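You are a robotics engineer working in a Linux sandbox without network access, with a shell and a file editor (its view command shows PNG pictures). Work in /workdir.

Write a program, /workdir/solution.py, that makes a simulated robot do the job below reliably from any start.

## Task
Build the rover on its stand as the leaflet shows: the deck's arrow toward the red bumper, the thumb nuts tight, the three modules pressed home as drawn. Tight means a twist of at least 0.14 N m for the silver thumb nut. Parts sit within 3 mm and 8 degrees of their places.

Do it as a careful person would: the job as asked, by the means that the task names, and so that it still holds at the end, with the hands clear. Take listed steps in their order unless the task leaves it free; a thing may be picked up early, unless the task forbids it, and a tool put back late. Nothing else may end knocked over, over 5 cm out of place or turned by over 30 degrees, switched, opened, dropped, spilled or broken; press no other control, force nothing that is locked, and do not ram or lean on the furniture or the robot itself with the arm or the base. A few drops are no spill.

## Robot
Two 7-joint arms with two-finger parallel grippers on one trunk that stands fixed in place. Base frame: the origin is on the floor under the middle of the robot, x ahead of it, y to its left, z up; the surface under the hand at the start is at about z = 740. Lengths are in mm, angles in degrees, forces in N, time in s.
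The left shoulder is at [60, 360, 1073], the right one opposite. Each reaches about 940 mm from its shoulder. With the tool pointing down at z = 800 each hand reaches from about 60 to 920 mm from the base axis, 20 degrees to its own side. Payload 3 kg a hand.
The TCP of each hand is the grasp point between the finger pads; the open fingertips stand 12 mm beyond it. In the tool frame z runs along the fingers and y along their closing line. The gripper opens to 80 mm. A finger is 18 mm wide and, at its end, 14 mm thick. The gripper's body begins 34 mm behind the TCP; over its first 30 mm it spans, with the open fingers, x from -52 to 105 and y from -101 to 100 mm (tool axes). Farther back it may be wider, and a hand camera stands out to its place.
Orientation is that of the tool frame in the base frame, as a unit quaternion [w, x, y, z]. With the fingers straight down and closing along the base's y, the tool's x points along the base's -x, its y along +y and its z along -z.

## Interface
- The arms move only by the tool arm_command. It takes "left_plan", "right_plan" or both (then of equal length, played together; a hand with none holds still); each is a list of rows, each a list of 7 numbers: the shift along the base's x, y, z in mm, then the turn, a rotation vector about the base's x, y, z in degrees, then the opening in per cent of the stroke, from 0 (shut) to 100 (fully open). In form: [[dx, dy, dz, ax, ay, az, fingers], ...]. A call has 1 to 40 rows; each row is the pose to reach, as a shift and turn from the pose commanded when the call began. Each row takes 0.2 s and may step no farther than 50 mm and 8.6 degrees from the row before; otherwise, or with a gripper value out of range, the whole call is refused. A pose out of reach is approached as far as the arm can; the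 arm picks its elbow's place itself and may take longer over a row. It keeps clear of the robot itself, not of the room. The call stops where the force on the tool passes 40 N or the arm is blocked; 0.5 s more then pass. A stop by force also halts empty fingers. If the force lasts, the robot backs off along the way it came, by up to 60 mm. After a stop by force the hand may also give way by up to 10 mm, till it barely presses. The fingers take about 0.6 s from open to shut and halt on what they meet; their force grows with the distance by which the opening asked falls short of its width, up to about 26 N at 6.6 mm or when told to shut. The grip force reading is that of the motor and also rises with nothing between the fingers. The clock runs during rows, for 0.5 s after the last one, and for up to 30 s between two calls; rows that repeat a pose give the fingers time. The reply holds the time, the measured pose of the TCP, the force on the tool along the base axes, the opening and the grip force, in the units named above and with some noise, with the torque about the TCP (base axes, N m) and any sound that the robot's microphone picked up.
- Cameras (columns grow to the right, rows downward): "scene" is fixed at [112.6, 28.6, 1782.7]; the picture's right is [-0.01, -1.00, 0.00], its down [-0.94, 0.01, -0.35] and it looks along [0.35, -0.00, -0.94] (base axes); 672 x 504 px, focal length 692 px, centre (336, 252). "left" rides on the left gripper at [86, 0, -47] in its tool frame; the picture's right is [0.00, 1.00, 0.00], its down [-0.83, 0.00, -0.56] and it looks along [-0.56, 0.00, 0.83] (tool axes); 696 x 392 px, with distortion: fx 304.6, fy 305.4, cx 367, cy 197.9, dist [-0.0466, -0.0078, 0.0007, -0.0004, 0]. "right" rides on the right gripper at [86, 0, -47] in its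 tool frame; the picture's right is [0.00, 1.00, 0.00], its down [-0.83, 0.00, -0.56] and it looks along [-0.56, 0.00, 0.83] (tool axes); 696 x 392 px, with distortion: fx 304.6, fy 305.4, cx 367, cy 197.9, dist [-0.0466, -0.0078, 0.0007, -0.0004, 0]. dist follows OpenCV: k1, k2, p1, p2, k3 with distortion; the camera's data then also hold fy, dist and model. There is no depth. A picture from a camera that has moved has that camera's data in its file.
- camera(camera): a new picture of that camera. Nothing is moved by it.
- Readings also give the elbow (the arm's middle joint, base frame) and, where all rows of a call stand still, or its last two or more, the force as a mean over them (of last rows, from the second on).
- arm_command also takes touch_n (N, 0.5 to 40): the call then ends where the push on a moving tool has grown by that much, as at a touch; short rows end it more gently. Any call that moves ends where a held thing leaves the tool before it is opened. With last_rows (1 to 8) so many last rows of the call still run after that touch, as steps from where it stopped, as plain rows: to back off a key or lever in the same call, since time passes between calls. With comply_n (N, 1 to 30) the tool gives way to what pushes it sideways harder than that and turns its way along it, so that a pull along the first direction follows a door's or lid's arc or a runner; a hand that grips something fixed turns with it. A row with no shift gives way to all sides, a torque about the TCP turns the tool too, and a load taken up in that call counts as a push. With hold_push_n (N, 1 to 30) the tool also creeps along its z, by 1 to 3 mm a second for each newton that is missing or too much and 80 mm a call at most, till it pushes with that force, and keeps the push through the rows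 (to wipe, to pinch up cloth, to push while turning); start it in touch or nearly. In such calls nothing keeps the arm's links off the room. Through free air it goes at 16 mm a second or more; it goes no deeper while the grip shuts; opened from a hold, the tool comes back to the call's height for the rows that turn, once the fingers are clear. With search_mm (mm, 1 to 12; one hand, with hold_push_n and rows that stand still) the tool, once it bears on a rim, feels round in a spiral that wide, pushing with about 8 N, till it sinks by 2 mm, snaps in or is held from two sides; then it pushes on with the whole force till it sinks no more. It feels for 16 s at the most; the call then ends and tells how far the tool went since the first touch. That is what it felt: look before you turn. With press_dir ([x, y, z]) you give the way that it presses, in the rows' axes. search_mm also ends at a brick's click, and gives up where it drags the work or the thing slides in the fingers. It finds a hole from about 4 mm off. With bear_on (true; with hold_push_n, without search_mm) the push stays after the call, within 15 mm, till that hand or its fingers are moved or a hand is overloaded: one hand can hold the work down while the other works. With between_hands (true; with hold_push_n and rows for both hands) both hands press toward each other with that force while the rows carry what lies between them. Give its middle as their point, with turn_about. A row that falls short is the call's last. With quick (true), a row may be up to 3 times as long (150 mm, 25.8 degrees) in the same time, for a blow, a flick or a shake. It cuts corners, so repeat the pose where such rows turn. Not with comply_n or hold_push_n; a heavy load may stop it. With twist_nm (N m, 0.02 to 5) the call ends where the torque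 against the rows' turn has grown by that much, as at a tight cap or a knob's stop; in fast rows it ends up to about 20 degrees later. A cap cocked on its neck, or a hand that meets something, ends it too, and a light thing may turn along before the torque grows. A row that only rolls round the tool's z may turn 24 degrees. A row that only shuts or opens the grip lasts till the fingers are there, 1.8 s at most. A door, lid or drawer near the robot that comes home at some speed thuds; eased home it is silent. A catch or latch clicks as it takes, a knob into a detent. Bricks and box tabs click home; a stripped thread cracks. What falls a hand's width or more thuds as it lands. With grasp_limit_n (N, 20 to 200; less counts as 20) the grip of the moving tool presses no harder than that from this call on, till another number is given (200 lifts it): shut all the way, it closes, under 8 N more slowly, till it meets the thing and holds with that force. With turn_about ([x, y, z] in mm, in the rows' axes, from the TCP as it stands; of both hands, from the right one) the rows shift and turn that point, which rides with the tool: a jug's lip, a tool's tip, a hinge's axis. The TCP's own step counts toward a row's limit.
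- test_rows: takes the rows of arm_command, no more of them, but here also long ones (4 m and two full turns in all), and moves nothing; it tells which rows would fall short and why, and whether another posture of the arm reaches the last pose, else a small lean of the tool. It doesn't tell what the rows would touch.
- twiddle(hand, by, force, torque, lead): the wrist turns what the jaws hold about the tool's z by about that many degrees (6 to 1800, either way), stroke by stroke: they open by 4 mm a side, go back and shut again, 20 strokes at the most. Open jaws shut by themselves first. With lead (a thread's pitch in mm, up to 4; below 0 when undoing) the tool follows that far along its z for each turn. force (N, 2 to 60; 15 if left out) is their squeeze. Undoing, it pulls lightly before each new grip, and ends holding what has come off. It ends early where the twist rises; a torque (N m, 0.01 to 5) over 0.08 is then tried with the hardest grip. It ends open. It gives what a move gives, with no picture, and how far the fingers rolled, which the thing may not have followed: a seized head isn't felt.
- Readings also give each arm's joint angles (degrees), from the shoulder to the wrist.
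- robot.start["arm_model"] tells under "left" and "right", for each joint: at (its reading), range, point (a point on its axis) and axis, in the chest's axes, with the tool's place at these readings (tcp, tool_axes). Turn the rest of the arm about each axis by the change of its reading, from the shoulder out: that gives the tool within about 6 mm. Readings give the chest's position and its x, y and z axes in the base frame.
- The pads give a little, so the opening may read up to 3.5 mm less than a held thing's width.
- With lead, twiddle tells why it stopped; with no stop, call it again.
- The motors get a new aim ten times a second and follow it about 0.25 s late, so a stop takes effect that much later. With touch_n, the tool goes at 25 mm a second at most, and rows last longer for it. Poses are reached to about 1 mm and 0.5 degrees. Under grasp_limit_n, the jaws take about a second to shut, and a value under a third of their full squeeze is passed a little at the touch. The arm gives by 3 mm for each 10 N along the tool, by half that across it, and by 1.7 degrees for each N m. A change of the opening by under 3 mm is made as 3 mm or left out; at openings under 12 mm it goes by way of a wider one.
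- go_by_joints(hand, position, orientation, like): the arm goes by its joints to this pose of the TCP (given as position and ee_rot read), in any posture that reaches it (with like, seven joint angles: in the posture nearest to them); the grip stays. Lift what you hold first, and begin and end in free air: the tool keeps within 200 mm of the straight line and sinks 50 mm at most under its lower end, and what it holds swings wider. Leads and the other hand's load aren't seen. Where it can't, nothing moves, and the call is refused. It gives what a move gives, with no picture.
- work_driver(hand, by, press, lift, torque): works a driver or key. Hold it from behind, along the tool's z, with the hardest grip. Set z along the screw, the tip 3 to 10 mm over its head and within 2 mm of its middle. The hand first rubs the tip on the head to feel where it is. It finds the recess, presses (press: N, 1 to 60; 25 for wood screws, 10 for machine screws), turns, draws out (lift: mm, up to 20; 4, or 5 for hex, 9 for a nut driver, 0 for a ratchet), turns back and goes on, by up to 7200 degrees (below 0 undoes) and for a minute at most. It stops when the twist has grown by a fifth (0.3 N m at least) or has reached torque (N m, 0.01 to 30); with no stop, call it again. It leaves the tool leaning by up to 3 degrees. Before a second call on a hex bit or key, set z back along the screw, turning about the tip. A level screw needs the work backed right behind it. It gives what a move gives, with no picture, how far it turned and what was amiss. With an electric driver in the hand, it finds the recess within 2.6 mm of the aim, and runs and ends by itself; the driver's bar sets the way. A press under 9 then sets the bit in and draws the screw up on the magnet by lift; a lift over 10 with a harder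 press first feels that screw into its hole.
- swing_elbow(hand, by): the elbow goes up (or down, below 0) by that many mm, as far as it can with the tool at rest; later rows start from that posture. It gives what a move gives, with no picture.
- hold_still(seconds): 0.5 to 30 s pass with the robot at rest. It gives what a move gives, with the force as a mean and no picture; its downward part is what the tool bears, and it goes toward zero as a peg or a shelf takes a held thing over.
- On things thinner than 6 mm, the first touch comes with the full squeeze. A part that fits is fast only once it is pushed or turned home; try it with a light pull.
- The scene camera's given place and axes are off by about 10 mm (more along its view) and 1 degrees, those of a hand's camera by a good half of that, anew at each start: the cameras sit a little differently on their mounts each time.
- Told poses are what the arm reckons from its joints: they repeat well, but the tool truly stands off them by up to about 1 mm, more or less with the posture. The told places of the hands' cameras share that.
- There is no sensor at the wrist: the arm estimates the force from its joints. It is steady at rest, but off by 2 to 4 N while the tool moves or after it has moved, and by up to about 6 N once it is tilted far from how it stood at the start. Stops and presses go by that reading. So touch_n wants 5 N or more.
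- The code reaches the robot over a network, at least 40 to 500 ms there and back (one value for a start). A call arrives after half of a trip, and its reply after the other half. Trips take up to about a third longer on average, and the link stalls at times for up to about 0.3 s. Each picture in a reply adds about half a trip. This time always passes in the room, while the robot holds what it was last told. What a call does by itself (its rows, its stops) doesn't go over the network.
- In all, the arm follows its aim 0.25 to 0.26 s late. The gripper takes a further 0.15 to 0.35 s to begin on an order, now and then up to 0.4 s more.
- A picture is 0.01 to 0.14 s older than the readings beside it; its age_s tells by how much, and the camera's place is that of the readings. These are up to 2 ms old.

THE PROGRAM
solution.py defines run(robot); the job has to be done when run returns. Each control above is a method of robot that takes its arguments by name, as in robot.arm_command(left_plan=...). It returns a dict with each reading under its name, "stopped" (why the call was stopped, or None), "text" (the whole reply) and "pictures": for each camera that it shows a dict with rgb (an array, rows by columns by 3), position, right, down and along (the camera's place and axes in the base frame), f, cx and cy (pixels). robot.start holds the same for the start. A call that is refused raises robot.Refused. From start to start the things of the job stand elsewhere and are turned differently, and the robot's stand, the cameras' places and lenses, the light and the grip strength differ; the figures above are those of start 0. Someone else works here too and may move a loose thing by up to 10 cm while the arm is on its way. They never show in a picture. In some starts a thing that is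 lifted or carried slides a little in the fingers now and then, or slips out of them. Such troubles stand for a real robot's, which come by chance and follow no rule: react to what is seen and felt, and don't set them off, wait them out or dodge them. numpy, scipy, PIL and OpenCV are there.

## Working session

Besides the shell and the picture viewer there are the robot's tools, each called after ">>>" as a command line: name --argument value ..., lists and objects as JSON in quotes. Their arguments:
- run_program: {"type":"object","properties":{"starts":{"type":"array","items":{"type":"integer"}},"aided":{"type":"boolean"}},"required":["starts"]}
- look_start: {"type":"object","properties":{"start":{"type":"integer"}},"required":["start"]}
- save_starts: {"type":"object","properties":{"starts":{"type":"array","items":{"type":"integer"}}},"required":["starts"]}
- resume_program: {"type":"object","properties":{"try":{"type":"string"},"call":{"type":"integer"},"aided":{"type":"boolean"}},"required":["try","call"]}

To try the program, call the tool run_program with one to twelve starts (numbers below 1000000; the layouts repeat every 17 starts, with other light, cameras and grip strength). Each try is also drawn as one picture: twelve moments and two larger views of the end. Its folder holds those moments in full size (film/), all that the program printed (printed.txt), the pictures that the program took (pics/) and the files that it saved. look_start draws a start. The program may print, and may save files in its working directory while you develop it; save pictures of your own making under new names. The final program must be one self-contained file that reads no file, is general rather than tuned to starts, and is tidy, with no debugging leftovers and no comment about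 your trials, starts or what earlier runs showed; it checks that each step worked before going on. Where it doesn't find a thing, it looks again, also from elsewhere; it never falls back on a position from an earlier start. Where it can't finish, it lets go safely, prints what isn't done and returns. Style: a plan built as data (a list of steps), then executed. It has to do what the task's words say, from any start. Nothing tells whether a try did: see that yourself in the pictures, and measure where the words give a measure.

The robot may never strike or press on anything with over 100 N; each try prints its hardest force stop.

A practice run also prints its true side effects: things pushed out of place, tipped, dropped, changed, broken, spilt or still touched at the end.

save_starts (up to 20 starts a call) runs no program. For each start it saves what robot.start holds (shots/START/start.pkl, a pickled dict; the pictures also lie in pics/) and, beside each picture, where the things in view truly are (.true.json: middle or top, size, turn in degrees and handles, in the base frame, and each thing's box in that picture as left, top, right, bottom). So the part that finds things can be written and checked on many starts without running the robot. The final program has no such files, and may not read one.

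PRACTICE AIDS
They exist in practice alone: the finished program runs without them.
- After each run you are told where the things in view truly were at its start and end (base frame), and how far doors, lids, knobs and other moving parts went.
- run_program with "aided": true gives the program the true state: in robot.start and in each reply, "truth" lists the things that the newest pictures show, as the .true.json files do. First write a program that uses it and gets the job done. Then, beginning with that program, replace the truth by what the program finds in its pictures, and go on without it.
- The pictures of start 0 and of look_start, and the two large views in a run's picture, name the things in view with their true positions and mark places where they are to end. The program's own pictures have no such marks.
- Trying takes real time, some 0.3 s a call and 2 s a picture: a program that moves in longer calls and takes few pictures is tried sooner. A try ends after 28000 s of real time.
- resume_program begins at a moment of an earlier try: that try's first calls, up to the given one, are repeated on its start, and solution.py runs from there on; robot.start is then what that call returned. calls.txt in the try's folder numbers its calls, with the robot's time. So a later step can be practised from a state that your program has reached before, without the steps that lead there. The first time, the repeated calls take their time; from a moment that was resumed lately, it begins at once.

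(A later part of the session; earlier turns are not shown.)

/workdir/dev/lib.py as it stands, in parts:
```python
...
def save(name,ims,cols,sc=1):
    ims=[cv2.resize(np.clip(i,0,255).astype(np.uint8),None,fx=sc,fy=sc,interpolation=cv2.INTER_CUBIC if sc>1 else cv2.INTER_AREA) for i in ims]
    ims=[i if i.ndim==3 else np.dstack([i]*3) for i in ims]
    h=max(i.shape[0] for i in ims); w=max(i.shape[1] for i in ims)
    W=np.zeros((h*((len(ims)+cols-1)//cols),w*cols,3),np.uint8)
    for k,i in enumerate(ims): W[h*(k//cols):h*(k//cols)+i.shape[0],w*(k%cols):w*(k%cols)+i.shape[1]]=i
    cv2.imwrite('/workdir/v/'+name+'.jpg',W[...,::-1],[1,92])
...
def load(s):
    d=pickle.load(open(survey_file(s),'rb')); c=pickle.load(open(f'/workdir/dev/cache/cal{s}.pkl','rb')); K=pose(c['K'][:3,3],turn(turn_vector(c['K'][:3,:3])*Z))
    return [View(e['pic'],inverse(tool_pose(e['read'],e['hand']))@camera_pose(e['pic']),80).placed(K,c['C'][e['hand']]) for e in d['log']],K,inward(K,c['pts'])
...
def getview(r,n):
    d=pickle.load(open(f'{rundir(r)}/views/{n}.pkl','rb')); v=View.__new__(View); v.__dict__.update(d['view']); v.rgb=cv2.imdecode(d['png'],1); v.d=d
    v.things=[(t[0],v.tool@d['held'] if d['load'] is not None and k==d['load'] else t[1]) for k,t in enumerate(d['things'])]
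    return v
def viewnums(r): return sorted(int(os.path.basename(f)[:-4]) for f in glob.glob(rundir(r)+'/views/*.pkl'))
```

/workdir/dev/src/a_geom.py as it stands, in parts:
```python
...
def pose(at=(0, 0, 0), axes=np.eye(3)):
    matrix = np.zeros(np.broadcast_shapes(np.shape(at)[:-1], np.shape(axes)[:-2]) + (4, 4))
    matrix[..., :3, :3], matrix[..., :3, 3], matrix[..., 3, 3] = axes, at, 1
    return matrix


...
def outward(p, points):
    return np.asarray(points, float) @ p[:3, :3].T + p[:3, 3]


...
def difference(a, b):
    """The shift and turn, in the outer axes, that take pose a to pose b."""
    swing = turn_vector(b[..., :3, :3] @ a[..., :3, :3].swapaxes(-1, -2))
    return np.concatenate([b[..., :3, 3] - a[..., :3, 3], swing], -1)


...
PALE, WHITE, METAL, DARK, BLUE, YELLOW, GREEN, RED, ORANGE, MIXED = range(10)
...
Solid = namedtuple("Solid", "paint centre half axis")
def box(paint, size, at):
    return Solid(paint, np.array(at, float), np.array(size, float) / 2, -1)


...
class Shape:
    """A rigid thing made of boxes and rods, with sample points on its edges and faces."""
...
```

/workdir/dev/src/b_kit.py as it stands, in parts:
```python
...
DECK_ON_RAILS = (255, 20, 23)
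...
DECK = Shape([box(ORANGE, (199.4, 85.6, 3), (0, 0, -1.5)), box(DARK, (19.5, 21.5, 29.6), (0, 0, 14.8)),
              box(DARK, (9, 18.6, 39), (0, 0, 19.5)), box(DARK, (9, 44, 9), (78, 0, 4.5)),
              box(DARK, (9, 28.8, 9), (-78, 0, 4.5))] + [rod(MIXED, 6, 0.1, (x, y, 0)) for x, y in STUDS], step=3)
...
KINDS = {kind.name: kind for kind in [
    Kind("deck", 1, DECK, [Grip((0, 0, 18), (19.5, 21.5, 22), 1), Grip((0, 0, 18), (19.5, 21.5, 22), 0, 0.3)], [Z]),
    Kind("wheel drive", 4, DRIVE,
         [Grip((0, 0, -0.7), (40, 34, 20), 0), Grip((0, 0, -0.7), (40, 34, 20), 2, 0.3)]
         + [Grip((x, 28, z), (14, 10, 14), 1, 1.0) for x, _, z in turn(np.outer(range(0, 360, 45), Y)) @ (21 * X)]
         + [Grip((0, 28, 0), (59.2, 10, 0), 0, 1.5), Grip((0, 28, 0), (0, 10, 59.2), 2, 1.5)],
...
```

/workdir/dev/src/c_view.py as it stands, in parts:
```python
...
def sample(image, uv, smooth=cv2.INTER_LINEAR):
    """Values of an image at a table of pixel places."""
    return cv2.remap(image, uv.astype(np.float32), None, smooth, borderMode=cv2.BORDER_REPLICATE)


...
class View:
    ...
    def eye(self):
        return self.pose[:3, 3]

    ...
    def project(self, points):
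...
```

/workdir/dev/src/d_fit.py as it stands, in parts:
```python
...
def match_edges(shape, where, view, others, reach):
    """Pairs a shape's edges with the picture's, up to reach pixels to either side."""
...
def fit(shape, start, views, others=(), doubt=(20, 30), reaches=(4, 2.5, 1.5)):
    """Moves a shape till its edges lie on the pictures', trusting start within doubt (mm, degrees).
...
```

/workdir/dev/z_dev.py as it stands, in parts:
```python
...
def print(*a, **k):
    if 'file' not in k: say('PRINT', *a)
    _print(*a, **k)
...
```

```bash
cd /workdir; cat dev/src/j_job.py dev/z_dev.py; cat dev/lib.py dev/vw.py; ls dev runs
```

```text
# ---------------------------------------------------------------- the steps of the job

# Where a part belongs; how far above that it begins to go in; the heights at which it may be let go; its push in N.
Seat = namedtuple("Seat", "name kind pose entry drops push", defaults=[(0,), 0])
PROBES = [0 * X] + [far * turn(a * Z) @ X for far in (0.8, 1.6) for a in (0, 180, 90, 270, 45, 225, 135, 315)]
TWIST = 0.25


def goals_of(seat):
    return [(0.25 * k, moved(seat.pose, drop * Z)) for k, drop in enumerate(seat.drops)]


class Builder(Hands):
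    """Each step either does its part of the job and sees that it is done, or raises a Setback and can be tried anew."""

    def find_kit(self):
        """Finds the mat from above, then calibrates the cameras and finds all that lies about from near by."""
        views, score = [], 0
        for ahead, aside in ((520, 220), (640, 260), (420, 300)):
            if score < 0.9:
                for arm in self.arms:
                    arm.frame = np.eye(4)
                    arm.swing(self.lookout(arm, ahead, aside)) or arm.slide(self.lookout(arm, ahead, aside))
                views += [arm.look() for arm in self.arms]
                frame, score = locate_kit(views)
        if score < 0.7:
            raise Setback("the kit isn't in sight")
        frame = frame @ fit(FIXTURES, np.eye(4), [view.placed(frame, np.eye(4)) for view in views], (), LEVEL, (8, 5, 3))[0]
        self.scene = Scene([(LEAFLET, pose((0, 230, 139), turn(60 * X)))])
        for arm in self.arms:
            arm.frame = frame
        self.working = self.arms[0]
        sweeps = [(arm, self.sweep(arm)) for arm in self.arms[::-1]]
        points = []
        for arm, views in sweeps:
            arm.correction, seen = calibrate(views)
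            points.append(seen)
        for doubt, reaches in ((LEVEL, (28, 18, 11, 7)), ((10, 10, 10, 0.001, 0.001, 3), (4, 2, 1.5))):
            views = [view.placed(frame, arm.correction) for arm, views in sweeps for view in views]
            shift, share = fit(FIXTURES, np.eye(4), views, (), doubt, reaches)
            frame = frame @ shift
        if share < 0.4:
            raise Setback("the pictures don't agree on where the kit is")
        views = [view.placed(frame, arm.correction) for arm, views in sweeps for view in views]
        for arm in self.arms:
            arm.frame = frame
        self.scene = Scene(locate_leaflet(views, inward(frame, np.concatenate(points))) + locate_clutter(views))
        self.scene.things.append(Thing(KINDS["deck"], fit(DECK, pose(DECK_ON_RAILS), views, (), LEVEL, (12, 7, 4, 2))[0]))
        self.scene.update(views)

    def find_parts(self):
        """Looks for the parts that are missing: where they were, at odd spots, and then all over the table."""
        for wide in (False, True):
            if wide and self.scene.missing():
                turned = RANDOM.uniform(-30, 30)
                self.scene.update([view for arm in self.by_turn() for view in self.sweep(arm, turned)])
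            for _ in range(4):
                if self.scene.missing() and self.scene.leads:
                    spot, radius = self.scene.leads.pop(0)
                    self.scene.update(self.look_round(spot, 3 + radius // 60, (130 + radius,)), spot, radius)

    def make_room(self, seats):
        """Sets aside the parts that the growing rover would put out of reach."""
        for number, seat in enumerate(seats):
            built = [(earlier.kind.shape, earlier.pose) for earlier in seats[:number]]
            if not built or seats[number - 1].kind is seat.kind:
                continue
            for thing in self.scene.loose(seat.kind):
                if np.any(abs(thing.spot[:2]) > (215, 135)) or thing.stopovers > 1:
                    continue
                relief, goals = self.scene.relief(thing), goals_of(seat)
                later = relief.plus(built)
                if not best_transfer(thing.kind, thing.pose, goals, later, self.arms, 2.5):
                    transfer = best_stopover(thing.kind, thing.pose, goals, relief, self.by_turn(), later)
                    if transfer:
                        self.shift(thing, transfer)

    def shift(self, thing, transfer):
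        self.take(thing, transfer)
        thing.stopovers += 1
        self.set_down(transfer.arm, transfer.put)

    def fetch(self, seat):
        """Takes the handiest part for a seat, setting it down in between where one grasp won't do."""
        goals = goals_of(seat)
        for _ in range(4):
            if not self.scene.loose(seat.kind):
                self.find_parts()
            options = []
            for thing in sorted(self.scene.loose(seat.kind), key=lambda thing: length(thing.spot)):
                direct = best_transfer(seat.kind, thing.pose, goals, self.scene.relief(thing), self.by_turn())
                options.append((direct.cost if direct else np.inf, thing, direct))
                if options[-1][0] < 2.2:
                    break
            for cost, thing, direct in sorted(options, key=lambda option: option[0]):
                relief = self.scene.relief(thing)
                detour = cost > 3 + 2 * thing.stopovers and best_stopover(seat.kind, thing.pose, goals, relief, self.by_turn(), relief)
                if detour and detour.cost / 2 + 1 < cost:
                    self.shift(thing, detour)
                    break
                if direct:
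                    self.take(thing, direct)
                    return direct
        raise Setback(f"no {seat.kind.name} lies where a hand can take it")

    def locate_seat(self, seat, views, others):
        """Where a seat is by these pictures of the chassis or the deck."""
        deck = self.scene.seated(DECK_SEAT)
        shape, where, home = (DECK, deck.pose, DECK_SEAT.pose) if deck else (CHASSIS, np.eye(4), np.eye(4))
        others = [body for body in others if body[0] not in (shape, FIXTURES)]
        found, _ = fit(shape, where, views, others, (0.5, 0.5, 0.01, 0.005, 0.005, 0.05), (5, 3, 2))
        return found @ inverse(home) @ seat.pose

    def line_up(self, arm, seat):
        """Brings the load over its seat, by pictures that show both; gives the tool's pose for the part at home."""
        for _ in range(4):
            view = self.study_load(arm)
            load = view.tool @ arm.held
            target = self.locate_seat(seat, [view], self.scene.bodies(arm.load) + [(seat.kind.shape, load)])
            tool = likest(seat.kind, load, target) @ inverse(arm.held)
            hover = moved(tool, (seat.entry + 12) * Z)
            mm, degrees = apart(view.tool, hover)
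            if mm < 3 and degrees < 4:
                return tool
            if np.isinf(arm.strain(hover[None]) + crowding(self.scene.relief(arm.load), hover[None], view.opening)):
                break
            arm.slide(hover, 8)
        raise Setback(f"the {seat.kind.name} sits badly in the fingers")

    def sink(self, arm, down):
        """Lowers the aim slowly; gives how far the tool stays behind, which grows by 3 mm for each 10 N."""
        goal = arm.tool[2, 3] - down
        arm.slide(moved(arm.aim, -down * Z), 3)
        return arm.tool[2, 3] - goal

    def enter(self, arm, seat, tool):
        """Feels for the way into a seat, in ever wider rings."""
        toward = turn_onto(X, tool[:3, 0] * (1, 1, 0))
        for probe in PROBES:
            arm.settle(moved(tool, toward @ probe + (seat.entry + 2) * Z))
            if arm.reading("opening") < 4:
                break
            if self.sink(arm, 6) < 2:
                return
        raise Setback(f"the {seat.kind.name} didn't go into its place")

    def place(self, seat):
        """Fetches a part, puts it in its seat and looks whether it is there."""
        if self.scene.seated(seat):
            return
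        transfer = self.fetch(seat)
        arm, thing = transfer.arm, transfer.arm.load
        drop = (transfer.put.tool @ transfer.held)[2, 3] - seat.pose[2, 3]
        self.travel(arm, moved(transfer.put.tool, (seat.entry + 12 - drop) * Z))
        tool = self.line_up(arm, seat)
        if seat.push:
            arm.settle(moved(tool, (seat.entry + 2) * Z))
            for _ in range(4):
                self.sink(arm, 4)
            arm.slide(moved(arm.aim, (arm.tool[2, 3] - arm.aim[2, 3] - 1) * Z), 3)
        else:
            self.enter(arm, seat, tool)
            if self.sink(arm, arm.tool[2, 3] - tool[2, 3] - drop + 1) > 3.5:
                raise Setback(f"the {seat.kind.name} stuck on its way in")
        self.let_go(arm, transfer.put.opening)
        thing.pose = tool @ arm.held
        self.approve(thing, seat, [arm.look()])

    def approve(self, thing, seat, views):
        thing.pose, thing.seat = likest(seat.kind, thing.pose, seat.pose), seat

    def tighten(self, seat):
        """Turns a nut down in long strokes of the wrist till the twist says that it is tight."""
        nut, width = self.scene.seated(seat), 2 * NUT.high[0]
        tools = pose(seat.pose[:3, 3] + (FINGERTIP + 2) * Z, np.array([tool_axes(yaw) for yaw in range(0, 360, 6)]))
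        options = []
        for arm in self.by_turn():
            joints, way = arm.linkage.solve(arm.frame @ tools)[0][:, 6], arm.linkage.axes[6] @ arm.linkage.tool[:3, 2]
            wound_back = abs(joints - (arm.linkage.low[6] + 20 if way > 0 else arm.linkage.high[6] - 20))
            options.append((np.median(arm.strain(tools)) + 0.5 * len(options), arm, tools[wound_back.argmin()]))
        _, arm, start = min(options, key=lambda option: option[0])
        self.travel(arm, moved(start, 25 * Z))
        arm.set_jaws(width + 6)
        start = moved(start, self.locate_seat(seat, [arm.look()], self.scene.bodies())[:3, 3] - seat.pose[:3, 3])
        if not arm.settle(start, 0.5, touch_n=14):
            raise Setback("the fingers met something beside the thumb nut")
        return arm, start

    def press(self, seat):
        pass


LEVEL = (10, 10, 0.01, 0.001, 0.001, 3)
PLACES = ["rear left", "front left", "rear right", "front right"]
DECK_SEAT = Seat("deck", KINDS["deck"], pose(DECK_TOP * Z), 15)
LOWER_SEATS = (
    [Seat(f"{place} wheel drive", KINDS["wheel drive"], pose((x, y, 52.7), turn(180 * Z * (y < 0))), 6.2)
     for place, (x, y) in zip(PLACES, POCKETS)]
    + [Seat("battery", KINDS["battery"], pose(51.5 * Z), 6.2)]
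    + [Seat(f"{place} spacer", KINDS["spacer"], pose((x, y, 54)), 39, (1, 7, 14, 22)) for place, (x, y) in zip(PLACES, STUDS)])
NUT_SEATS = [Seat(f"{place} thumb nut", KINDS["thumb nut"], pose((x, y, 75)), 12, (4,)) for place, (x, y) in zip(PLACES, STUDS)]
MODULE_SEATS = [Seat(name, KINDS[name], pose(at), 8, (0,), 30) for name, at
                in (("controller", (78, 0, 79.3)), ("motor driver", (-78, 0, 79.6)), ("range sensor", (0, 0, 119)))]
SEATS = LOWER_SEATS + [DECK_SEAT] + NUT_SEATS + MODULE_SEATS

Step = namedtuple("Step", "name action arguments", defaults=[()])
PLAN = (
    [Step("find the kit", Builder.find_kit), Step("find the parts", Builder.find_parts),
     Step("make room round the chassis", Builder.make_room, [SEATS])]
    + [Step(f"place the {seat.name}", Builder.place, [seat]) for seat in LOWER_SEATS + [DECK_SEAT]]
    + [Step(f"{action.__name__} the {seat.name}", action, [seat]) for seat in NUT_SEATS for action in (Builder.place, Builder.tighten)]
    + [Step(f"{action.__name__} the {seat.name}", action, [seat]) for seat in MODULE_SEATS for action in (Builder.place, Builder.press)]
    + [Step("take the hands away", Builder.retire)])


def attempt(builder, step, tries=8):
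    """Carries a step out, anew after each setback; gives the last setback if it never worked."""
    trouble = None
    for _ in range(tries):
        try:
            if trouble:
                builder.recover()
                builder.find_parts()
            return step.action(builder, *step.arguments)
        except Setback as setback:
            trouble = setback
            print(f"{step.name}: {setback}")
    return trouble


def run(robot):
    builder = Builder(robot)
    for number, step in enumerate(PLAN):
        if attempt(builder, step):
            print("Not done:", ", ".join(step.name for step in PLAN[number:]))
            return


# ================================================================ development wrapper
import pickle, time, os, sys, traceback, glob
np.set_printoptions(precision=1, suppress=True, linewidth=200)
cv2.setNumThreads(1)
_OUT = open('log.txt', 'w'); _T0 = time.time(); _N = [0]; _TS = [0]
def say(*a): print(f'#{_N[0]}', *a, file=_OUT, flush=True)
def fmt(p): return f"({p[0,3]:.1f},{p[1,3]:.1f},{p[2,3]:.1f} t{angle(p[:3,2],Z):.0f})"
def six(a, b): return ' '.join(f'{v:.1f}' for v in difference(a, b))
class Spy:
    def __init__(s, r): s.r = r; s.start = r.start; s.Refused = r.Refused
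    def __getattr__(s, name):
        def call(**k):
            t = time.time()
            try: r = getattr(s.r, name)(**k)
            except s.Refused as e: say('REFUSED', name, e); raise
            _N[0] += 1; _TS[0] = r.get('time_s', _TS[0])
            h = k.get('hand') or ('left' if 'left_plan' in k else 'right' if 'right_plan' in k else None)
            extra = [l[:170] for l in r['text'].split('\n') if not l.startswith(('left_', 'right_', 'chest', 'time_s', 'stops so far', 'left joints allow', 'right joints allow'))]
            if h: say('  .', name[:3], h[0], len(k.get(h + '_plan', [])), r[h + '_position'], 'F', r[h + '_wrist_force'], 'M', r[h + '_wrist_torque'], 'op', r[h + '_opening'], r[h + '_finger_force'], f"q{np.array(r[h + '_joint angles']).astype(int).tolist()} {time.time() - t:.1f}s")
            if h and extra: say('  NOTE', extra)
            return r
        return call
def wrap(owner, name, after=None, before=None):
    f = owner[name] if isinstance(owner, dict) else getattr(owner, name)
    def g(*a, **k):
        m = before(*a, **k) if before else None
        r = f(*a, **k)
        if after: after(r, m, *a, **k)
        return r
    g.__name__ = name
    owner.__setitem__(name, g) if isinstance(owner, dict) else setattr(owner, name, g)
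_B = [None]; os.makedirs('views', exist_ok=True)
def things(b): return [(t.kind.name, t.pose, t.seat and t.seat.name, t.stopovers) for t in b.scene.things] if b.scene else []
def _look(v, m, arm):
    d = {k: x for k, x in v.__dict__.items() if k != 'rgb'}
    pickle.dump(dict(view=d, png=cv2.imencode('.png', v.rgb)[1], side=arm.side, things=things(_B[0]), load=arm.load and _B[0].scene.things.index(arm.load), held=arm.held, frame=arm.frame, correction=arm.correction), open(f'views/{_N[0]}.pkl', 'wb')); say('  look')
wrap(Arm, 'look', _look)
wrap(Hands, 'take', before=lambda s, t, tr: say('TAKE', t.kind.name, fmt(t.pose), f"{tr.arm.side} c{tr.cost:.1f} w{tr.width:.0f} op{tr.pick.opening:.0f}/{tr.put.opening:.0f} {angle(tr.pick.tool[:3,2],-Z):.0f}/{angle(tr.put.tool[:3,2],-Z):.0f} ->", fmt(tr.put.tool @ tr.held)))
wrap(Hands, 'refind', lambda r, m, s, t, v: say(' refind', six(m, t.pose)), lambda s, t, v: t.pose)
wrap(Hands, 'study_load', lambda r, m, s, a: say(' held', six(m, a.held)), lambda s, a: a.held)
wrap(Builder, 'locate_seat', lambda r, m, s, seat, *a: say(' seat', six(seat.pose, r)))
wrap(Builder, 'sink', lambda r, m, s, a, d, *x: say(f' sink {d:.1f} lag {r:.1f} part', fmt(a.tool @ a.held), 'F', a.reading('wrist_force')))
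wrap(Arm, 'settle', lambda r, m, a, g, *x, **k: say('  settle', r, _N[0] - m, six(g, a.tool)), lambda *a, **k: _N[0])
wrap(globals(), 'confirm', lambda r, m, k, w, *a, **kw: say('  confirm', k.name, r and f'{r.score:.2f}/{r.share:.2f} {six(w, r.pose)}'))
wrap(globals(), 'identify', lambda r, m, spot, *a: say('  identify', spot, r and f'{r.kind.name} {r.score:.2f}/{r.share:.2f} {fmt(r.pose)}'))
wrap(globals(), 'fit', lambda r, m, sh, st, *a, **k: sys._getframe(2).f_code.co_name not in ('search', 'confirm') and say('  fit', sys._getframe(2).f_code.co_name, f'{r[1]:.2f}', six(st, r[0])))
_print = print
def print(*a, **k):
    if 'file' not in k: say('PRINT', *a)
    _print(*a, **k)
def checkpoint(b, n):
    arms = [{k: x for k, x in a.__dict__.items() if k not in ('robot', 'linkage', 'reply', 'load')} | dict(link=a.linkage.__dict__) for a in b.arms]
    extra = {k: v for k, v in b.__dict__.items() if k not in ('arms', 'scene', 'working')}
    pickle.dump(dict(step=n, arms=arms, extra=extra, working=b.working and b.working.side, things=things(b), fixed=[([tuple(x) for x in s.solids], s.step, p) for s, p in b.scene.fixed[1:]]), open(f'ck{_N[0]}.pkl', 'wb'))
def restore(robot, f):
    d = pickle.load(open(f, 'rb')); b = Builder.__new__(Builder); b.arms = []; b.__dict__.update(d['extra'])
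    for x in d['arms']:
        a = Arm.__new__(Arm); a.linkage = Linkage.__new__(Linkage); a.linkage.__dict__.update(x.pop('link')); a.__dict__.update(x, robot=robot, reply=robot.start, load=None); b.arms.append(a)
    b.working = next((a for a in b.arms if a.side == d['working']), None)
    b.scene = Scene([(Shape([Solid(*x) for x in s], st), p) for s, st, p in d['fixed']])
    for n, p, seat, so in d['things']:
        t = Thing(KINDS[n], p); t.stopovers = so; t.seat = next((s for s in SEATS if s.name == seat), None); b.scene.things.append(t)
    return b, d['step']
RESUME, UNTIL, ONLY = None, 99, None
_attempt, _run, _Builder_init = attempt, run, Builder.__init__
def attempt(b, step, *a, **k):
    _B[0] = b; n = [s.name for s in PLAN].index(step.name) if step.name in [s.name for s in PLAN] else -1
    if n == UNTIL: checkpoint(b, n)
    if n >= UNTIL: return None
    say('STEP', n, step.name, f'sim {_TS[0]:.0f} real {time.time() - _T0:.0f} cpu {time.process_time():.0f}')
    if b.scene and n >= 0: checkpoint(b, n)
    return _attempt(b, step, *a, **k)
def run(robot):
    robot = Spy(robot)
    try:
        if RESUME:
            b, n = restore(robot, RESUME); _B[0] = b; _N[0] = int(RESUME.split('ck')[-1][:-4])
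            if callable(ONLY): ONLY(b)
            else:
                for step in [PLAN[k] for k in ONLY] if ONLY else PLAN[n:]:
                    if attempt(b, step): break
        else: _run(robot)
    except Exception: say('CRASH', traceback.format_exc()); raise
    import resource
    say('END', f'sim {_TS[0]:.0f} real {time.time() - _T0:.0f} cpu {time.process_time():.0f} mem {resource.getrusage(0).ru_maxrss >> 10}')
import glob,pickle,time,sys,os
os.environ['OMP_NUM_THREADS']=os.environ['OPENBLAS_NUM_THREADS']='1'
for _f in sorted(glob.glob('/workdir/dev/src/*.py')): exec(compile(open(_f).read(),_f,'exec'))
np.set_printoptions(precision=2,suppress=True,linewidth=170)
def survey_file(s): return glob.glob(f'/workdir/runs/00[78]_start{s or 17}/survey.pkl')[0]
def save(name,ims,cols,sc=1):
    ims=[cv2.resize(np.clip(i,0,255).astype(np.uint8),None,fx=sc,fy=sc,interpolation=cv2.INTER_CUBIC if sc>1 else cv2.INTER_AREA) for i in ims]
    ims=[i if i.ndim==3 else np.dstack([i]*3) for i in ims]
    h=max(i.shape[0] for i in ims); w=max(i.shape[1] for i in ims)
    W=np.zeros((h*((len(ims)+cols-1)//cols),w*cols,3),np.uint8)
    for k,i in enumerate(ims): W[h*(k//cols):h*(k//cols)+i.shape[0],w*(k%cols):w*(k%cols)+i.shape[1]]=i
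    cv2.imwrite('/workdir/v/'+name+'.jpg',W[...,::-1],[1,92])
TRUTH=pickle.load(open('/workdir/dev/truth.pkl','rb'))
NAMES={'wheel drive':'wheel drive','rover battery':'battery','motor driver':'motor driver','rover controller':'controller','range sensor':'range sensor','silver thumb nut':'thumb nut','deck spacer':'spacer','rover deck':'deck'}
def true_kit(s): return pose(np.array([x['centre'] for x in TRUTH[s%17] if x['name']=='rover deck'][0])+(-20,255,-41),turn(-90*Z))
def load(s):
    d=pickle.load(open(survey_file(s),'rb')); c=pickle.load(open(f'/workdir/dev/cache/cal{s}.pkl','rb')); K=pose(c['K'][:3,3],turn(turn_vector(c['K'][:3,:3])*Z))
    return [View(e['pic'],inverse(tool_pose(e['read'],e['hand']))@camera_pose(e['pic']),80).placed(K,c['C'][e['hand']]) for e in d['log']],K,inward(K,c['pts'])
def crop(v,spot,half,bodies=(),size=360,others=()):
    """aimed crop with outlines of bodies"""
    spot=np.array(spot,float); far=length(spot-v.eye); ax=v.pose[:3,:3]@turn_onto(Z,inward(v.pose,spot)); f=size/2*far/half
    st=(np.arange(size)-(size-1)/2)/f; rays=np.dstack([*np.meshgrid(st,st),np.ones((size,size))])@ax.T
    im=np.clip(sample(v.balanced,v.project(v.eye+far*rays),cv2.INTER_CUBIC),0,255); im=(255*(im/255)**.8).astype(np.uint8)
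    for sh,P in bodies:
        k=outline(sh,P,v.eye,[b for b in list(bodies)+list(others) if b[1] is not P])[0]; c=(outward(P,sh.edges[0][k])-v.eye)@ax
        for q in c[:,:2]/c[:,2:]*f+(size-1)/2:
            if abs(q).max()<5000: cv2.circle(im,tuple(np.rint(q*8).astype(int).tolist()),6,(255,0,255),-1,cv2.LINE_AA,3)
    return im
def load4():
    K=true_kit(0); out=[]
    for h,H in (('l','left'),('r','right')):
        x=pickle.load(open(f'/workdir/dev/cal_{h}.pkl','rb'))['x']
        for f in sorted(glob.glob(f'/workdir/runs/004_start0/{h}[0-9]*.pkl')):
            d=pickle.load(open(f,'rb')); r=[v for k,v in d.items() if isinstance(v,dict) and H+'_position' in v][0]
            out.append(View(d['pic'],inverse(tool_pose(r,H))@camera_pose(d['pic']),80).placed(K,nudge(x)))
    return out,K
def rundir(r): return glob.glob(f'/workdir/runs/*{r.split("/")[0]}_start{r.split("/")[1]}')[0]
def getview(r,n):
    d=pickle.load(open(f'{rundir(r)}/views/{n}.pkl','rb')); v=View.__new__(View); v.__dict__.update(d['view']); v.rgb=cv2.imdecode(d['png'],1); v.d=d
    v.things=[(t[0],v.tool@d['held'] if d['load'] is not None and k==d['load'] else t[1]) for k,t in enumerate(d['things'])]
    return v
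def viewnums(r): return sorted(int(os.path.basename(f)[:-4]) for f in glob.glob(rundir(r)+'/views/*.pkl'))
# vw.py size cols  run/start:call[,call..][:x,y,z,half | :load,half]
from lib import *
size=int(sys.argv[1]); ims=[]
for a in sys.argv[3:]:
    a=a.split(':')
    for n in a[1].split(','):
        v=getview(a[0],min(viewnums(a[0]),key=lambda k:abs(k-int(n)))); B=[(KINDS[k].shape,p) for k,p in v.things]
        if len(a)<3: ims.append(cv2.resize(v.rgb,(size,size*392//696),interpolation=cv2.INTER_AREA)); continue
        w=a[2].split(','); c=outward(v.things[v.d['load']][1],B[v.d['load']][0].middle) if w[0]=='load' else np.array(w[:3],float)
        ims.append(crop(v,c,float(w[-1]),[] if len(a)>3 else [b for b in B if length(b[1][:3,3]-c)<120]+[(FIXTURES,np.eye(4))],size))
        cv2.putText(ims[-1],n,(3,14),0,.5,(0,255,0))
save('a',ims,int(sys.argv[2]))
dev:
build.sh
cache
cal0.py
cal_l.pkl
cal_r.pkl
fitdev.py
geo.py
lib.py
m1.py
m2.py
m3.py
sheet.py
show.py
src
t_cal.py
t_con.py
t_find.py
t_kit.py
t_leaf.py
t_list.py
t_ortho.py
t_plan.py
t_scene.py
t_see.py
t_spots.py
t_tmp.py
t_why.py
truth.pkl
vw.py
x_base.py
x_nut.py
x_survey.py
z_dev.py

runs:
002_start1
003_start0
004_start0
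006_start0
007_start1
007_start17
007_start2
007_start3
007_start4
007_start5
007_start6
007_start7
007_start8
008_start10
008_start11
008_start12
008_start13
008_start14
008_start15
008_start16
008_start9
009_start0
009_start11
010_start0
```

```bash
cd /workdir; cat dev/x_nut.py; grep -v '  \. ' runs/010_start0/log.txt | cut -c1-170 | sed -n 1,200p | grep -v NOTE | head -120
```

```text
def ONLY(b):
    attempt(b,PLAN[13]); arm,start=b.tighten(NUT_SEATS[0])
    def at(deg,dz=0): return stepped(start,np.r_[0,0,-dz,0,0,-deg])
    def yaw(): return -difference(start,arm.tool)[5]%360
    def back():
        a=yaw(); arm.play([arm.tool]*2,27.4); n=int(np.ceil(a/23)); arm.play([at(a)]+[at(a*(1-(k+1)/n)) for k in range(n)])
    for s in range(9):
        arm.set_jaws(0); ok=arm.play([at(0,1.5)]+[at(23.5*(k+1),1.5) for k in range(12)],twist_nm=0.2)
        say('STROKE',s,ok,round(yaw()),arm.reading('wrist_torque')*10,arm.reading('wrist_force'),fmt(arm.tool))
        back()
        if s in (0,3,6): arm.look()
    arm.set_jaws(0)
    for a in (3,6,12,24,48):
        arm.play([at(a)]*3); say('SLOW',a,round(yaw(),1),arm.reading('wrist_torque')*10)
    back(); b.let_go(arm,27.4); arm.look()
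    for k in (21,23,25): attempt(b,PLAN[k],2); b.look_round(PLAN[k].arguments[0].pose[:3,3],2,(150,190))
#407 STEP 13 place the rear left thumb nut sim 0 real 519 cpu 1
#407 TAKE thumb nut (69.1,-131.5,13.9 t4) right c0.4 w21 op35/35 3/8 -> (-40.0,36.0,79.0 t0)
#412   look
#415   look
#415   confirm thumb nut 0.73/0.74 -0.5 0.4 0.0 3.1 3.6 -0.1
#415  refind -0.5 0.4 0.0 3.8 1.7 -0.1
#416   settle True 1 0.3 -0.1 -0.1 -0.2 0.0 0.0
#417   settle True 1 0.1 -0.1 0.5 -0.2 0.0 0.0
#424   look
#424   fit study_load 0.85 -0.0 0.0 -0.4 -0.0 0.1 0.0
#424   fit study_load 0.90 -0.1 0.0 -0.4 -0.1 0.4 0.0
#424  held -0.0 0.0 -0.4 -0.0 0.1 0.0
#424   fit locate_seat 0.56 0.2 0.5 0.0 -0.0 0.0 0.0
#424  seat 0.2 0.5 0.0 -0.0 0.0 0.0
#425   settle True 1 -0.1 -0.1 0.1 0.1 -0.0 0.0
#426  sink 6.0 lag 0.2 part (-40.0,36.1,83.3 t0) F [-0.7  0.2  0.8]
#427  sink 5.3 lag 1.8 part (-40.0,36.3,79.8 t0) F [-2.6 -1.1  5.6]
#431   look
#436   look
#436   fit locate_seat 0.73 -0.0 0.9 -0.0 -0.0 0.0 -0.0
#436  seat -0.0 0.9 -0.0 -0.0 0.0 -0.0
#438   settle True 2 0.4 0.1 0.4 -0.0 -0.3 -0.1
#440 STROKE 0 True 282 [-0.1 -0.9 -0.7] [-5.1 -1.   1.8] (-39.8,36.4,88.8 t180)
#444   look
#446 STROKE 1 True 282 [ 0.2 -0.8 -0.2] [-4.4 -2.6 -0.1] (-39.3,36.6,88.6 t180)
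#450 STROKE 2 True 282 [ 0.4 -0.5 -0.5] [-3.8 -1.9  1.9] (-40.3,36.4,88.7 t180)
#454 STROKE 3 False 90 [-1.5 -1.7  0. ] [-0.7 -1.3  1.1] (-39.3,36.6,89.3 t180)
#458   look
#460 STROKE 4 True 282 [ 0.2 -1.2  0.3] [-3.9 -2.1  1.6] (-39.6,36.5,88.6 t180)
#464 STROKE 5 False 18 [-0.6 -0.2 -1.5] [-0.1  0.8  0.8] (-40.0,36.8,89.4 t180)
#468 STROKE 6 True 282 [ 0.4 -1.   0.8] [-2.4 -2.4 -0.9] (-40.3,35.8,88.1 t180)
#472   look
#474 STROKE 7 True 282 [ 0.3 -1.1 -0.7] [-5.2 -1.3  3. ] (-40.5,35.8,88.6 t180)
#478 STROKE 8 True 282 [-0.5  1.2 -0.8] [-4.6 -1.9  1.9] (-39.8,36.3,88.5 t180)
#482 SLOW 3 2.9 [-0.1 -0.6  0.6]
#483 SLOW 6 6.0 [-0.3 -0.8  0. ]
#484 SLOW 12 12.0 [1.  1.9 0.1]
#485 SLOW 24 23.9 [ 0.1  0.7 -1.8]
#486 SLOW 48 48.1 [ 1.6  0.1 -0.2]
#491   look
#491 STEP 21 place the controller sim 882 real 771 cpu 3
#491 TAKE controller (-11.0,-164.7,17.8 t3) right c0.1 w21 op35/35 3/0 -> (78.0,0.0,79.3 t0)
#496   look
#500   look
#500   confirm controller 1.02/0.76 0.5 0.6 0.2 0.1 -0.9 -2.1
#500  refind 0.5 0.6 0.2 0.1 -0.9 -2.1
#501   settle True 1 0.2 -0.3 -0.1 -0.3 -0.2 0.2
#502   settle True 1 -0.2 -0.1 0.4 -0.3 -0.2 0.2
#509   look
#509   fit study_load 0.59 0.0 0.2 -0.2 0.0 0.3 0.2
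#509   fit study_load 0.61 1.4 0.1 -1.1 0.1 1.0 0.4
#509  held 0.0 0.2 -0.2 0.0 0.3 0.2
#509   fit locate_seat 0.48 1.1 0.9 -0.0 0.0 -0.0 -0.0
#509  seat 1.1 0.9 -0.0 0.0 -0.0 -0.0
#510   settle True 1 0.0 0.1 -0.2 0.2 0.0 -0.2
#511  sink 4.0 lag 3.0 part (79.4,1.0,88.1 t0) F [ 0.5 -1.4  4.2]
#512  sink 4.0 lag 3.5 part (79.2,1.5,87.6 t0) F [-2.7 -2.9 13.2]
#513  sink 4.0 lag 3.6 part (79.3,2.0,87.2 t0) F [-5.6 -5.2 21. ]
#514  sink 4.0 lag 1.7 part (80.1,2.3,84.9 t0) F [-5.8 -6.3 23.3]
#519   look
#523   look
#526   look
#526 STEP 23 place the motor driver sim 945 real 842 cpu 5
#526 TAKE motor driver (226.2,-64.4,17.5 t30) right c0.8 w40 op54/54 23/8 -> (-78.0,0.0,79.6 t0)
#529   look
#534   look
#534   confirm motor driver 1.94/0.77 -0.2 -0.1 -0.1 0.1 -0.4 -0.2
#534  refind -0.2 -0.1 -0.1 0.1 -0.4 -0.2
#535   settle True 1 0.2 0.4 -0.4 -0.2 -0.2 -0.1
#540   settle True 5 0.6 -0.5 0.2 0.1 0.1 -0.1
#547   look
#547   fit study_load 0.74 -0.1 0.3 -0.9 0.2 0.5 -0.0
#547   fit study_load 0.76 -0.6 0.3 -0.5 0.4 0.5 0.0
#547  held -0.1 0.3 -0.9 0.2 0.5 -0.0
#547   fit locate_seat 0.51 -0.1 0.0 0.0 -0.0 -0.0 0.0
#547  seat -0.1 0.0 -0.0 -0.0 -0.0 0.0
#552   settle True 5 0.8 0.1 -0.4 -0.3 -0.3 -0.1
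#553  sink 4.0 lag 2.0 part (-77.6,0.3,87.2 t0) F [-1. -2.  5.]
#554  sink 4.0 lag 2.4 part (-77.9,0.5,85.7 t0) F [-2.6 -3.1 11.1]
#555  sink 4.0 lag 2.5 part (-79.2,0.7,84.1 t0) F [-3.5 -1.6 14.1]
#556  sink 4.0 lag 1.1 part (-79.2,0.6,81.2 t0) F [-1.9 -0.3 14.6]
#561   look
#565   look
#568   look
#568 STEP 25 place the range sensor sim 1012 real 926 cpu 6
#568 TAKE range sensor (271.1,113.8,6.8 t91) right c7.4 w30 op44/44 1/0 -> (293.8,26.2,14.0 t90)
#572   look
#577   look
#577   confirm range sensor 1.89/0.61 -0.1 0.2 -0.4 -0.7 -0.5 -0.2
#577   identify [267.2 113.9   9.8] range sensor 1.94/0.57 (270.7,113.7,7.0 t92)
#577  refind -0.4 -0.1 0.2 -0.3 1.6 -1.3
#578   settle True 1 0.2 0.3 0.1 -0.1 -0.2 0.0
#579   settle True 1 -0.2 -0.1 0.2 -0.1 -0.2 0.0
#586   look
#586   fit study_load 0.50 -0.0 -0.3 -0.4 -0.0 -0.1 -0.0
#586   fit study_load 0.71 -1.5 -0.2 0.5 2.5 -0.8 0.1
#586  held -1.5 -0.2 0.5 2.5 -0.8 0.1
#589 TAKE range sensor (293.9,28.5,24.8 t88) right c2.5 w46 op60/60 50/38 -> (-0.0,-0.0,119.0 t0)
#592   look
#597   look
#597   confirm range sensor 0.79/0.30 0.9 -1.4 -0.9 -6.0 0.5 -1.4
#597   identify [290.   27.3  27.6] range sensor 1.93/0.69 (294.8,25.0,13.4 t92)
#597  refind 0.9 -3.5 -11.4 -1.5 3.8 -8.0
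#597 PRINT place the range sensor: the range sensor lies otherwise than it seemed
#598 TAKE range sensor (294.8,25.0,13.4 t92) right c4.5 w46 op60/60 47/45 -> (0.0,-0.0,119.0 t0)
#601   look
#605   look
#605   confirm range sensor 1.87/0.66 0.4 0.2 0.5 0.4 -2.5 0.0
#605  refind 0.4 0.2 0.5 0.4 -2.5 0.0
#606   settle True 1 -0.3 0.2 -0.2 0.2 0.2 -0.0
#607   settle True 1 0.3 -0.1 -0.1 0.2 0.2 -0.0
#614   look
#614   fit study_load 0.75 -0.0 0.3 -1.0 -0.1 -0.1 0.1
#614   fit study_load 0.61 -2.2 0.4 1.0 0.4 4.0 0.1
#614  held -0.0 0.3 -1.0 -0.1 -0.1 0.1
#614   fit locate_seat 0.55 0.0 -0.2 0.0 -0.0 0.0 -0.0
#614  seat 0.0 -0.2 0.0 -0.0 0.0 -0.0
#619   settle True 5 0.7 0.4 -0.5 -0.2 0.1 -0.1
#620  sink 4.0 lag 2.2 part (0.5,0.3,126.7 t0) F [-2.  -0.3  3.1]
#621  sink 4.0 lag 2.8 part (0.3,0.4,125.6 t0) F [-1.9 -0.3 10.1]
```

View /workdir/start0/pics/000_scene.png

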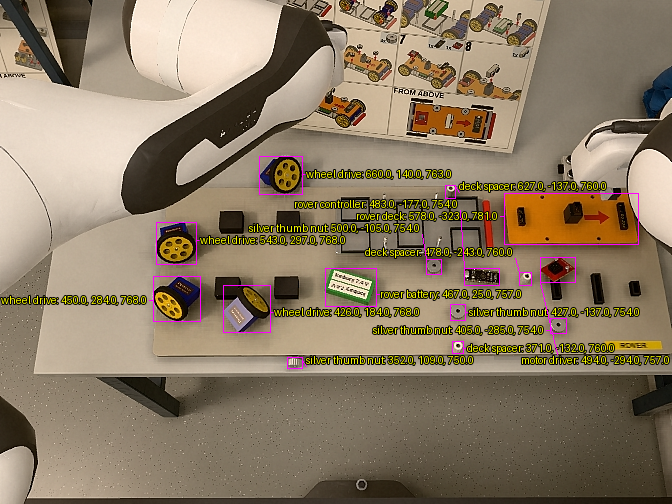

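```bash
cd /workdir/dev; python vw.py 480 3 10/0:509:78,0,82,45 10/0:509:78,0,82,45:x 10/0:519:78,0,75,50 10/0:523:78,0,75,50 10/0:526:78,0,75,50 10/0:491:0,0,69,110
```

```text
(no output)
```

View /workdir/v/a.jpg

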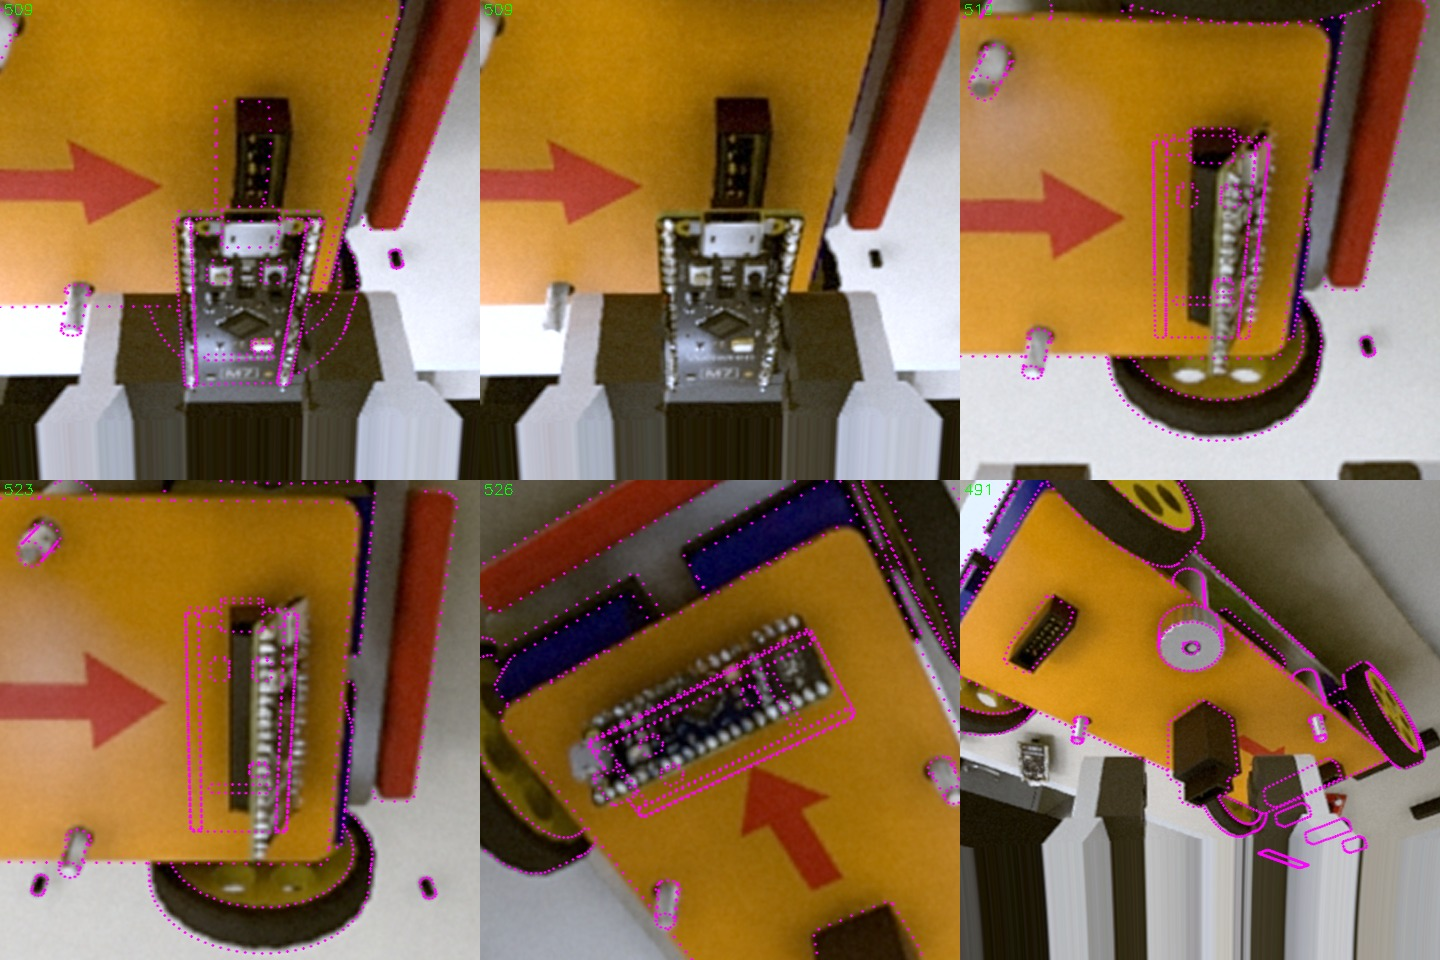

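```bash
cd /workdir/dev; cat > t_tmp.py <<'E'
from lib import *
def fitbox(solid,views,others,free=(0,1,2,3,4,5),where=np.eye(4),reaches=(8,5,3,2,1.5)):
    p=np.r_[solid.centre-solid.half,solid.centre+solid.half]
    for reach in reaches:
        sh=Shape([Solid(solid.paint,(p[:3]+p[3:])/2,(p[3:]-p[:3])/2,solid.axis)],step=1.5)
        ms=[m for v in views if (m:=match_edges(sh,where,v,others,reach))]
        def res(q):
            full=p.copy(); full[list(free)]=q
            return np.concatenate([np.sqrt(m.weights)*np.sum((m.view.project(outward(where,(m.points-p[:3])/(p[3:]-p[:3])*(full[3:]-full[:3])+full[:3]))-m.pixels)*m.normals,1) for m in ms])
        r=least_squares(res,p[list(free)],loss='cauchy',f_scale=reach*.3); p[list(free)]=r.x
    return (p[:3]+p[3:])/2,p[3:]-p[:3],np.mean(abs(r.fun)<1)
if __name__=='__main__':
    V=[getview('10/0',n) for n in viewnums('10/0') if n<=509]
    P,sh=fit(Shape(DECK.solids[:3]+DECK.solids[4:5],3),pose(69*Z),V,[(KINDS[k].shape,p) for k,p in V[3].things if k=='wheel drive'],(3,3),(5,3,2)); print(difference(np.eye(4),P),sh)
    print(fitbox(box(DARK,(9,44,9),(81,0,4.5)),V,[(Shape(DECK.solids[:3]),P)],(0,1,3,4,5),P))
    print(fitbox(DECK.solids[4],V,[(Shape(DECK.solids[:3]),P)],(0,1,3,4,5),P))
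    for s in (1,2,3,9,12):
        V=load(s)[0]; P,sh=fit(Shape(DECK.solids[:3],3),pose(DECK_ON_RAILS),V,(),(3,3),(5,3,2)); print(s,difference(np.eye(4),P),sh)
        print(fitbox(box(DARK,(9,44,9),(81,0,4.5)),V,[(Shape(DECK.solids[:3]),P)],(0,1,3,4,5),P))
        print(fitbox(DECK.solids[4],V,[(Shape(DECK.solids[:3]),P)],(0,1,3,4,5),P))
E
python t_tmp.py; python vw.py 480 3 10/0:529,572,577,586,592,597
```

```text
[ 0.47  1.69 69.59  0.2   0.35 -0.3 ] 0.528553817645363
(array([80.75, -0.4 ,  4.2 ]), array([ 9.27, 42.75,  8.4 ]), np.float64(0.7770491803278688))
(array([-77.99,   0.29,   4.54]), array([ 8.94, 27.93,  9.08]), np.float64(0.7110266159695817))
1 [254.51  20.24  23.67  -0.07   0.19  -0.06] 0.7169141881928601
(array([79.99, -0.04,  4.38]), array([ 8.59, 43.56,  8.75]), np.float64(0.9566236811254396))
(array([-78.  ,   0.05,   4.21]), array([ 8.86, 28.44,  8.41]), np.float64(0.8670284938941656))
2 [255.06  19.76  22.98  -0.09   0.13  -0.08] 0.7069636347702607
(array([80.18, -0.01,  4.24]), array([ 8.9 , 43.51,  8.49]), np.float64(0.9754959159859977))
(array([-78.11,  -0.04,   4.08]), array([ 8.93, 28.27,  8.16]), np.float64(0.9853333333333333))
3 [254.81  19.55  23.21  -0.07   0.05  -0.11] 0.7425727902918664
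(array([80.33,  0.26,  4.16]), array([ 9.06, 43.87,  8.32]), np.float64(0.9974683544303797))
(array([-77.98,   0.06,   4.4 ]), array([ 8.98, 28.59,  8.8 ]), np.float64(1.0))
9 [255.62  19.55  23.5   -0.15  -0.26  -0.1 ] 0.7561156374792197
(array([79.96,  0.01,  4.5 ]), array([ 8.83, 43.82,  9.01]), np.float64(0.9540889526542324))
(array([-78.06,   0.05,   4.21]), array([ 8.94, 28.59,  8.41]), np.float64(0.971830985915493))
12 [255.08  19.72  22.12   0.09   0.02  -0.12] 0.6663911765868422
(array([80.01, -0.13,  4.46]), array([ 8.9 , 43.98,  8.92]), np.float64(0.9316860465116279))
(array([-77.77,  -0.1 ,   4.84]), array([ 8.59, 28.57,  9.68]), np.float64(0.8132780082987552))
```

View /workdir/v/a.jpg

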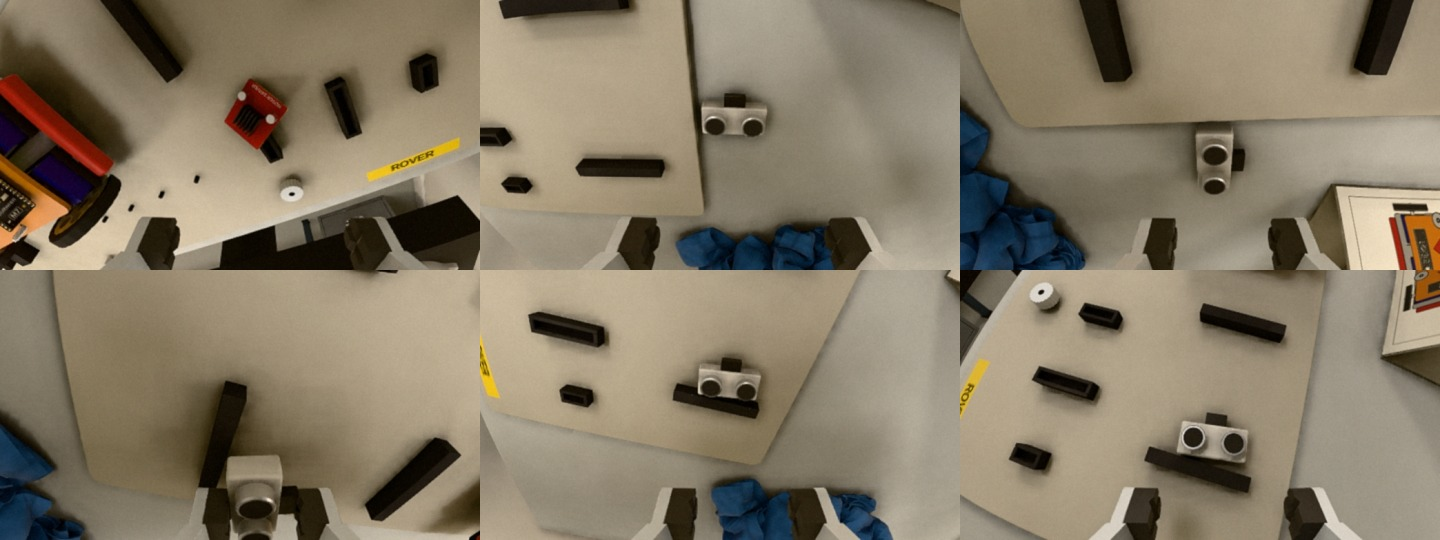

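```bash
cd /workdir/dev; cp t_tmp.py t_box.py; cat > t_tmp.py <<'E'
from t_box import *
V=[getview('10/0',n) for n in (529,534,572,577,592,597,601,605)]
g=np.dstack(np.meshgrid(np.arange(150,380,.5),np.arange(80,-130,-.5),20.))
save('a',[sample(v.balanced,v.project(g)) for v in V[:1]+V[2:4]+V[5:6]],4,.8)
for x in (195,315):
  for dx in (-4,0,4): print(fitbox(box(DARK,(10,60,12),(x+dx,20,14)),V[:4],[],(0,1,3,4,5),reaches=(14,10,8,5,3,2)))
E
python t_tmp.py
```

```text
(array([194.96,  20.08,  13.93]), array([ 9.84, 69.66, 11.86]), np.float64(0.8643410852713178))
(array([194.96,  20.08,  13.93]), array([ 9.83, 69.65, 11.87]), np.float64(0.8643410852713178))
(array([194.96,  20.08,  13.93]), array([ 9.83, 69.65, 11.87]), np.float64(0.8643410852713178))
(array([314.84,  20.33,  13.88]), array([ 9.63, 69.63, 11.77]), np.float64(1.0))
(array([314.84,  20.33,  13.88]), array([ 9.63, 69.63, 11.77]), np.float64(1.0))
(array([314.84,  20.33,  13.88]), array([ 9.63, 69.63, 11.76]), np.float64(1.0))
```

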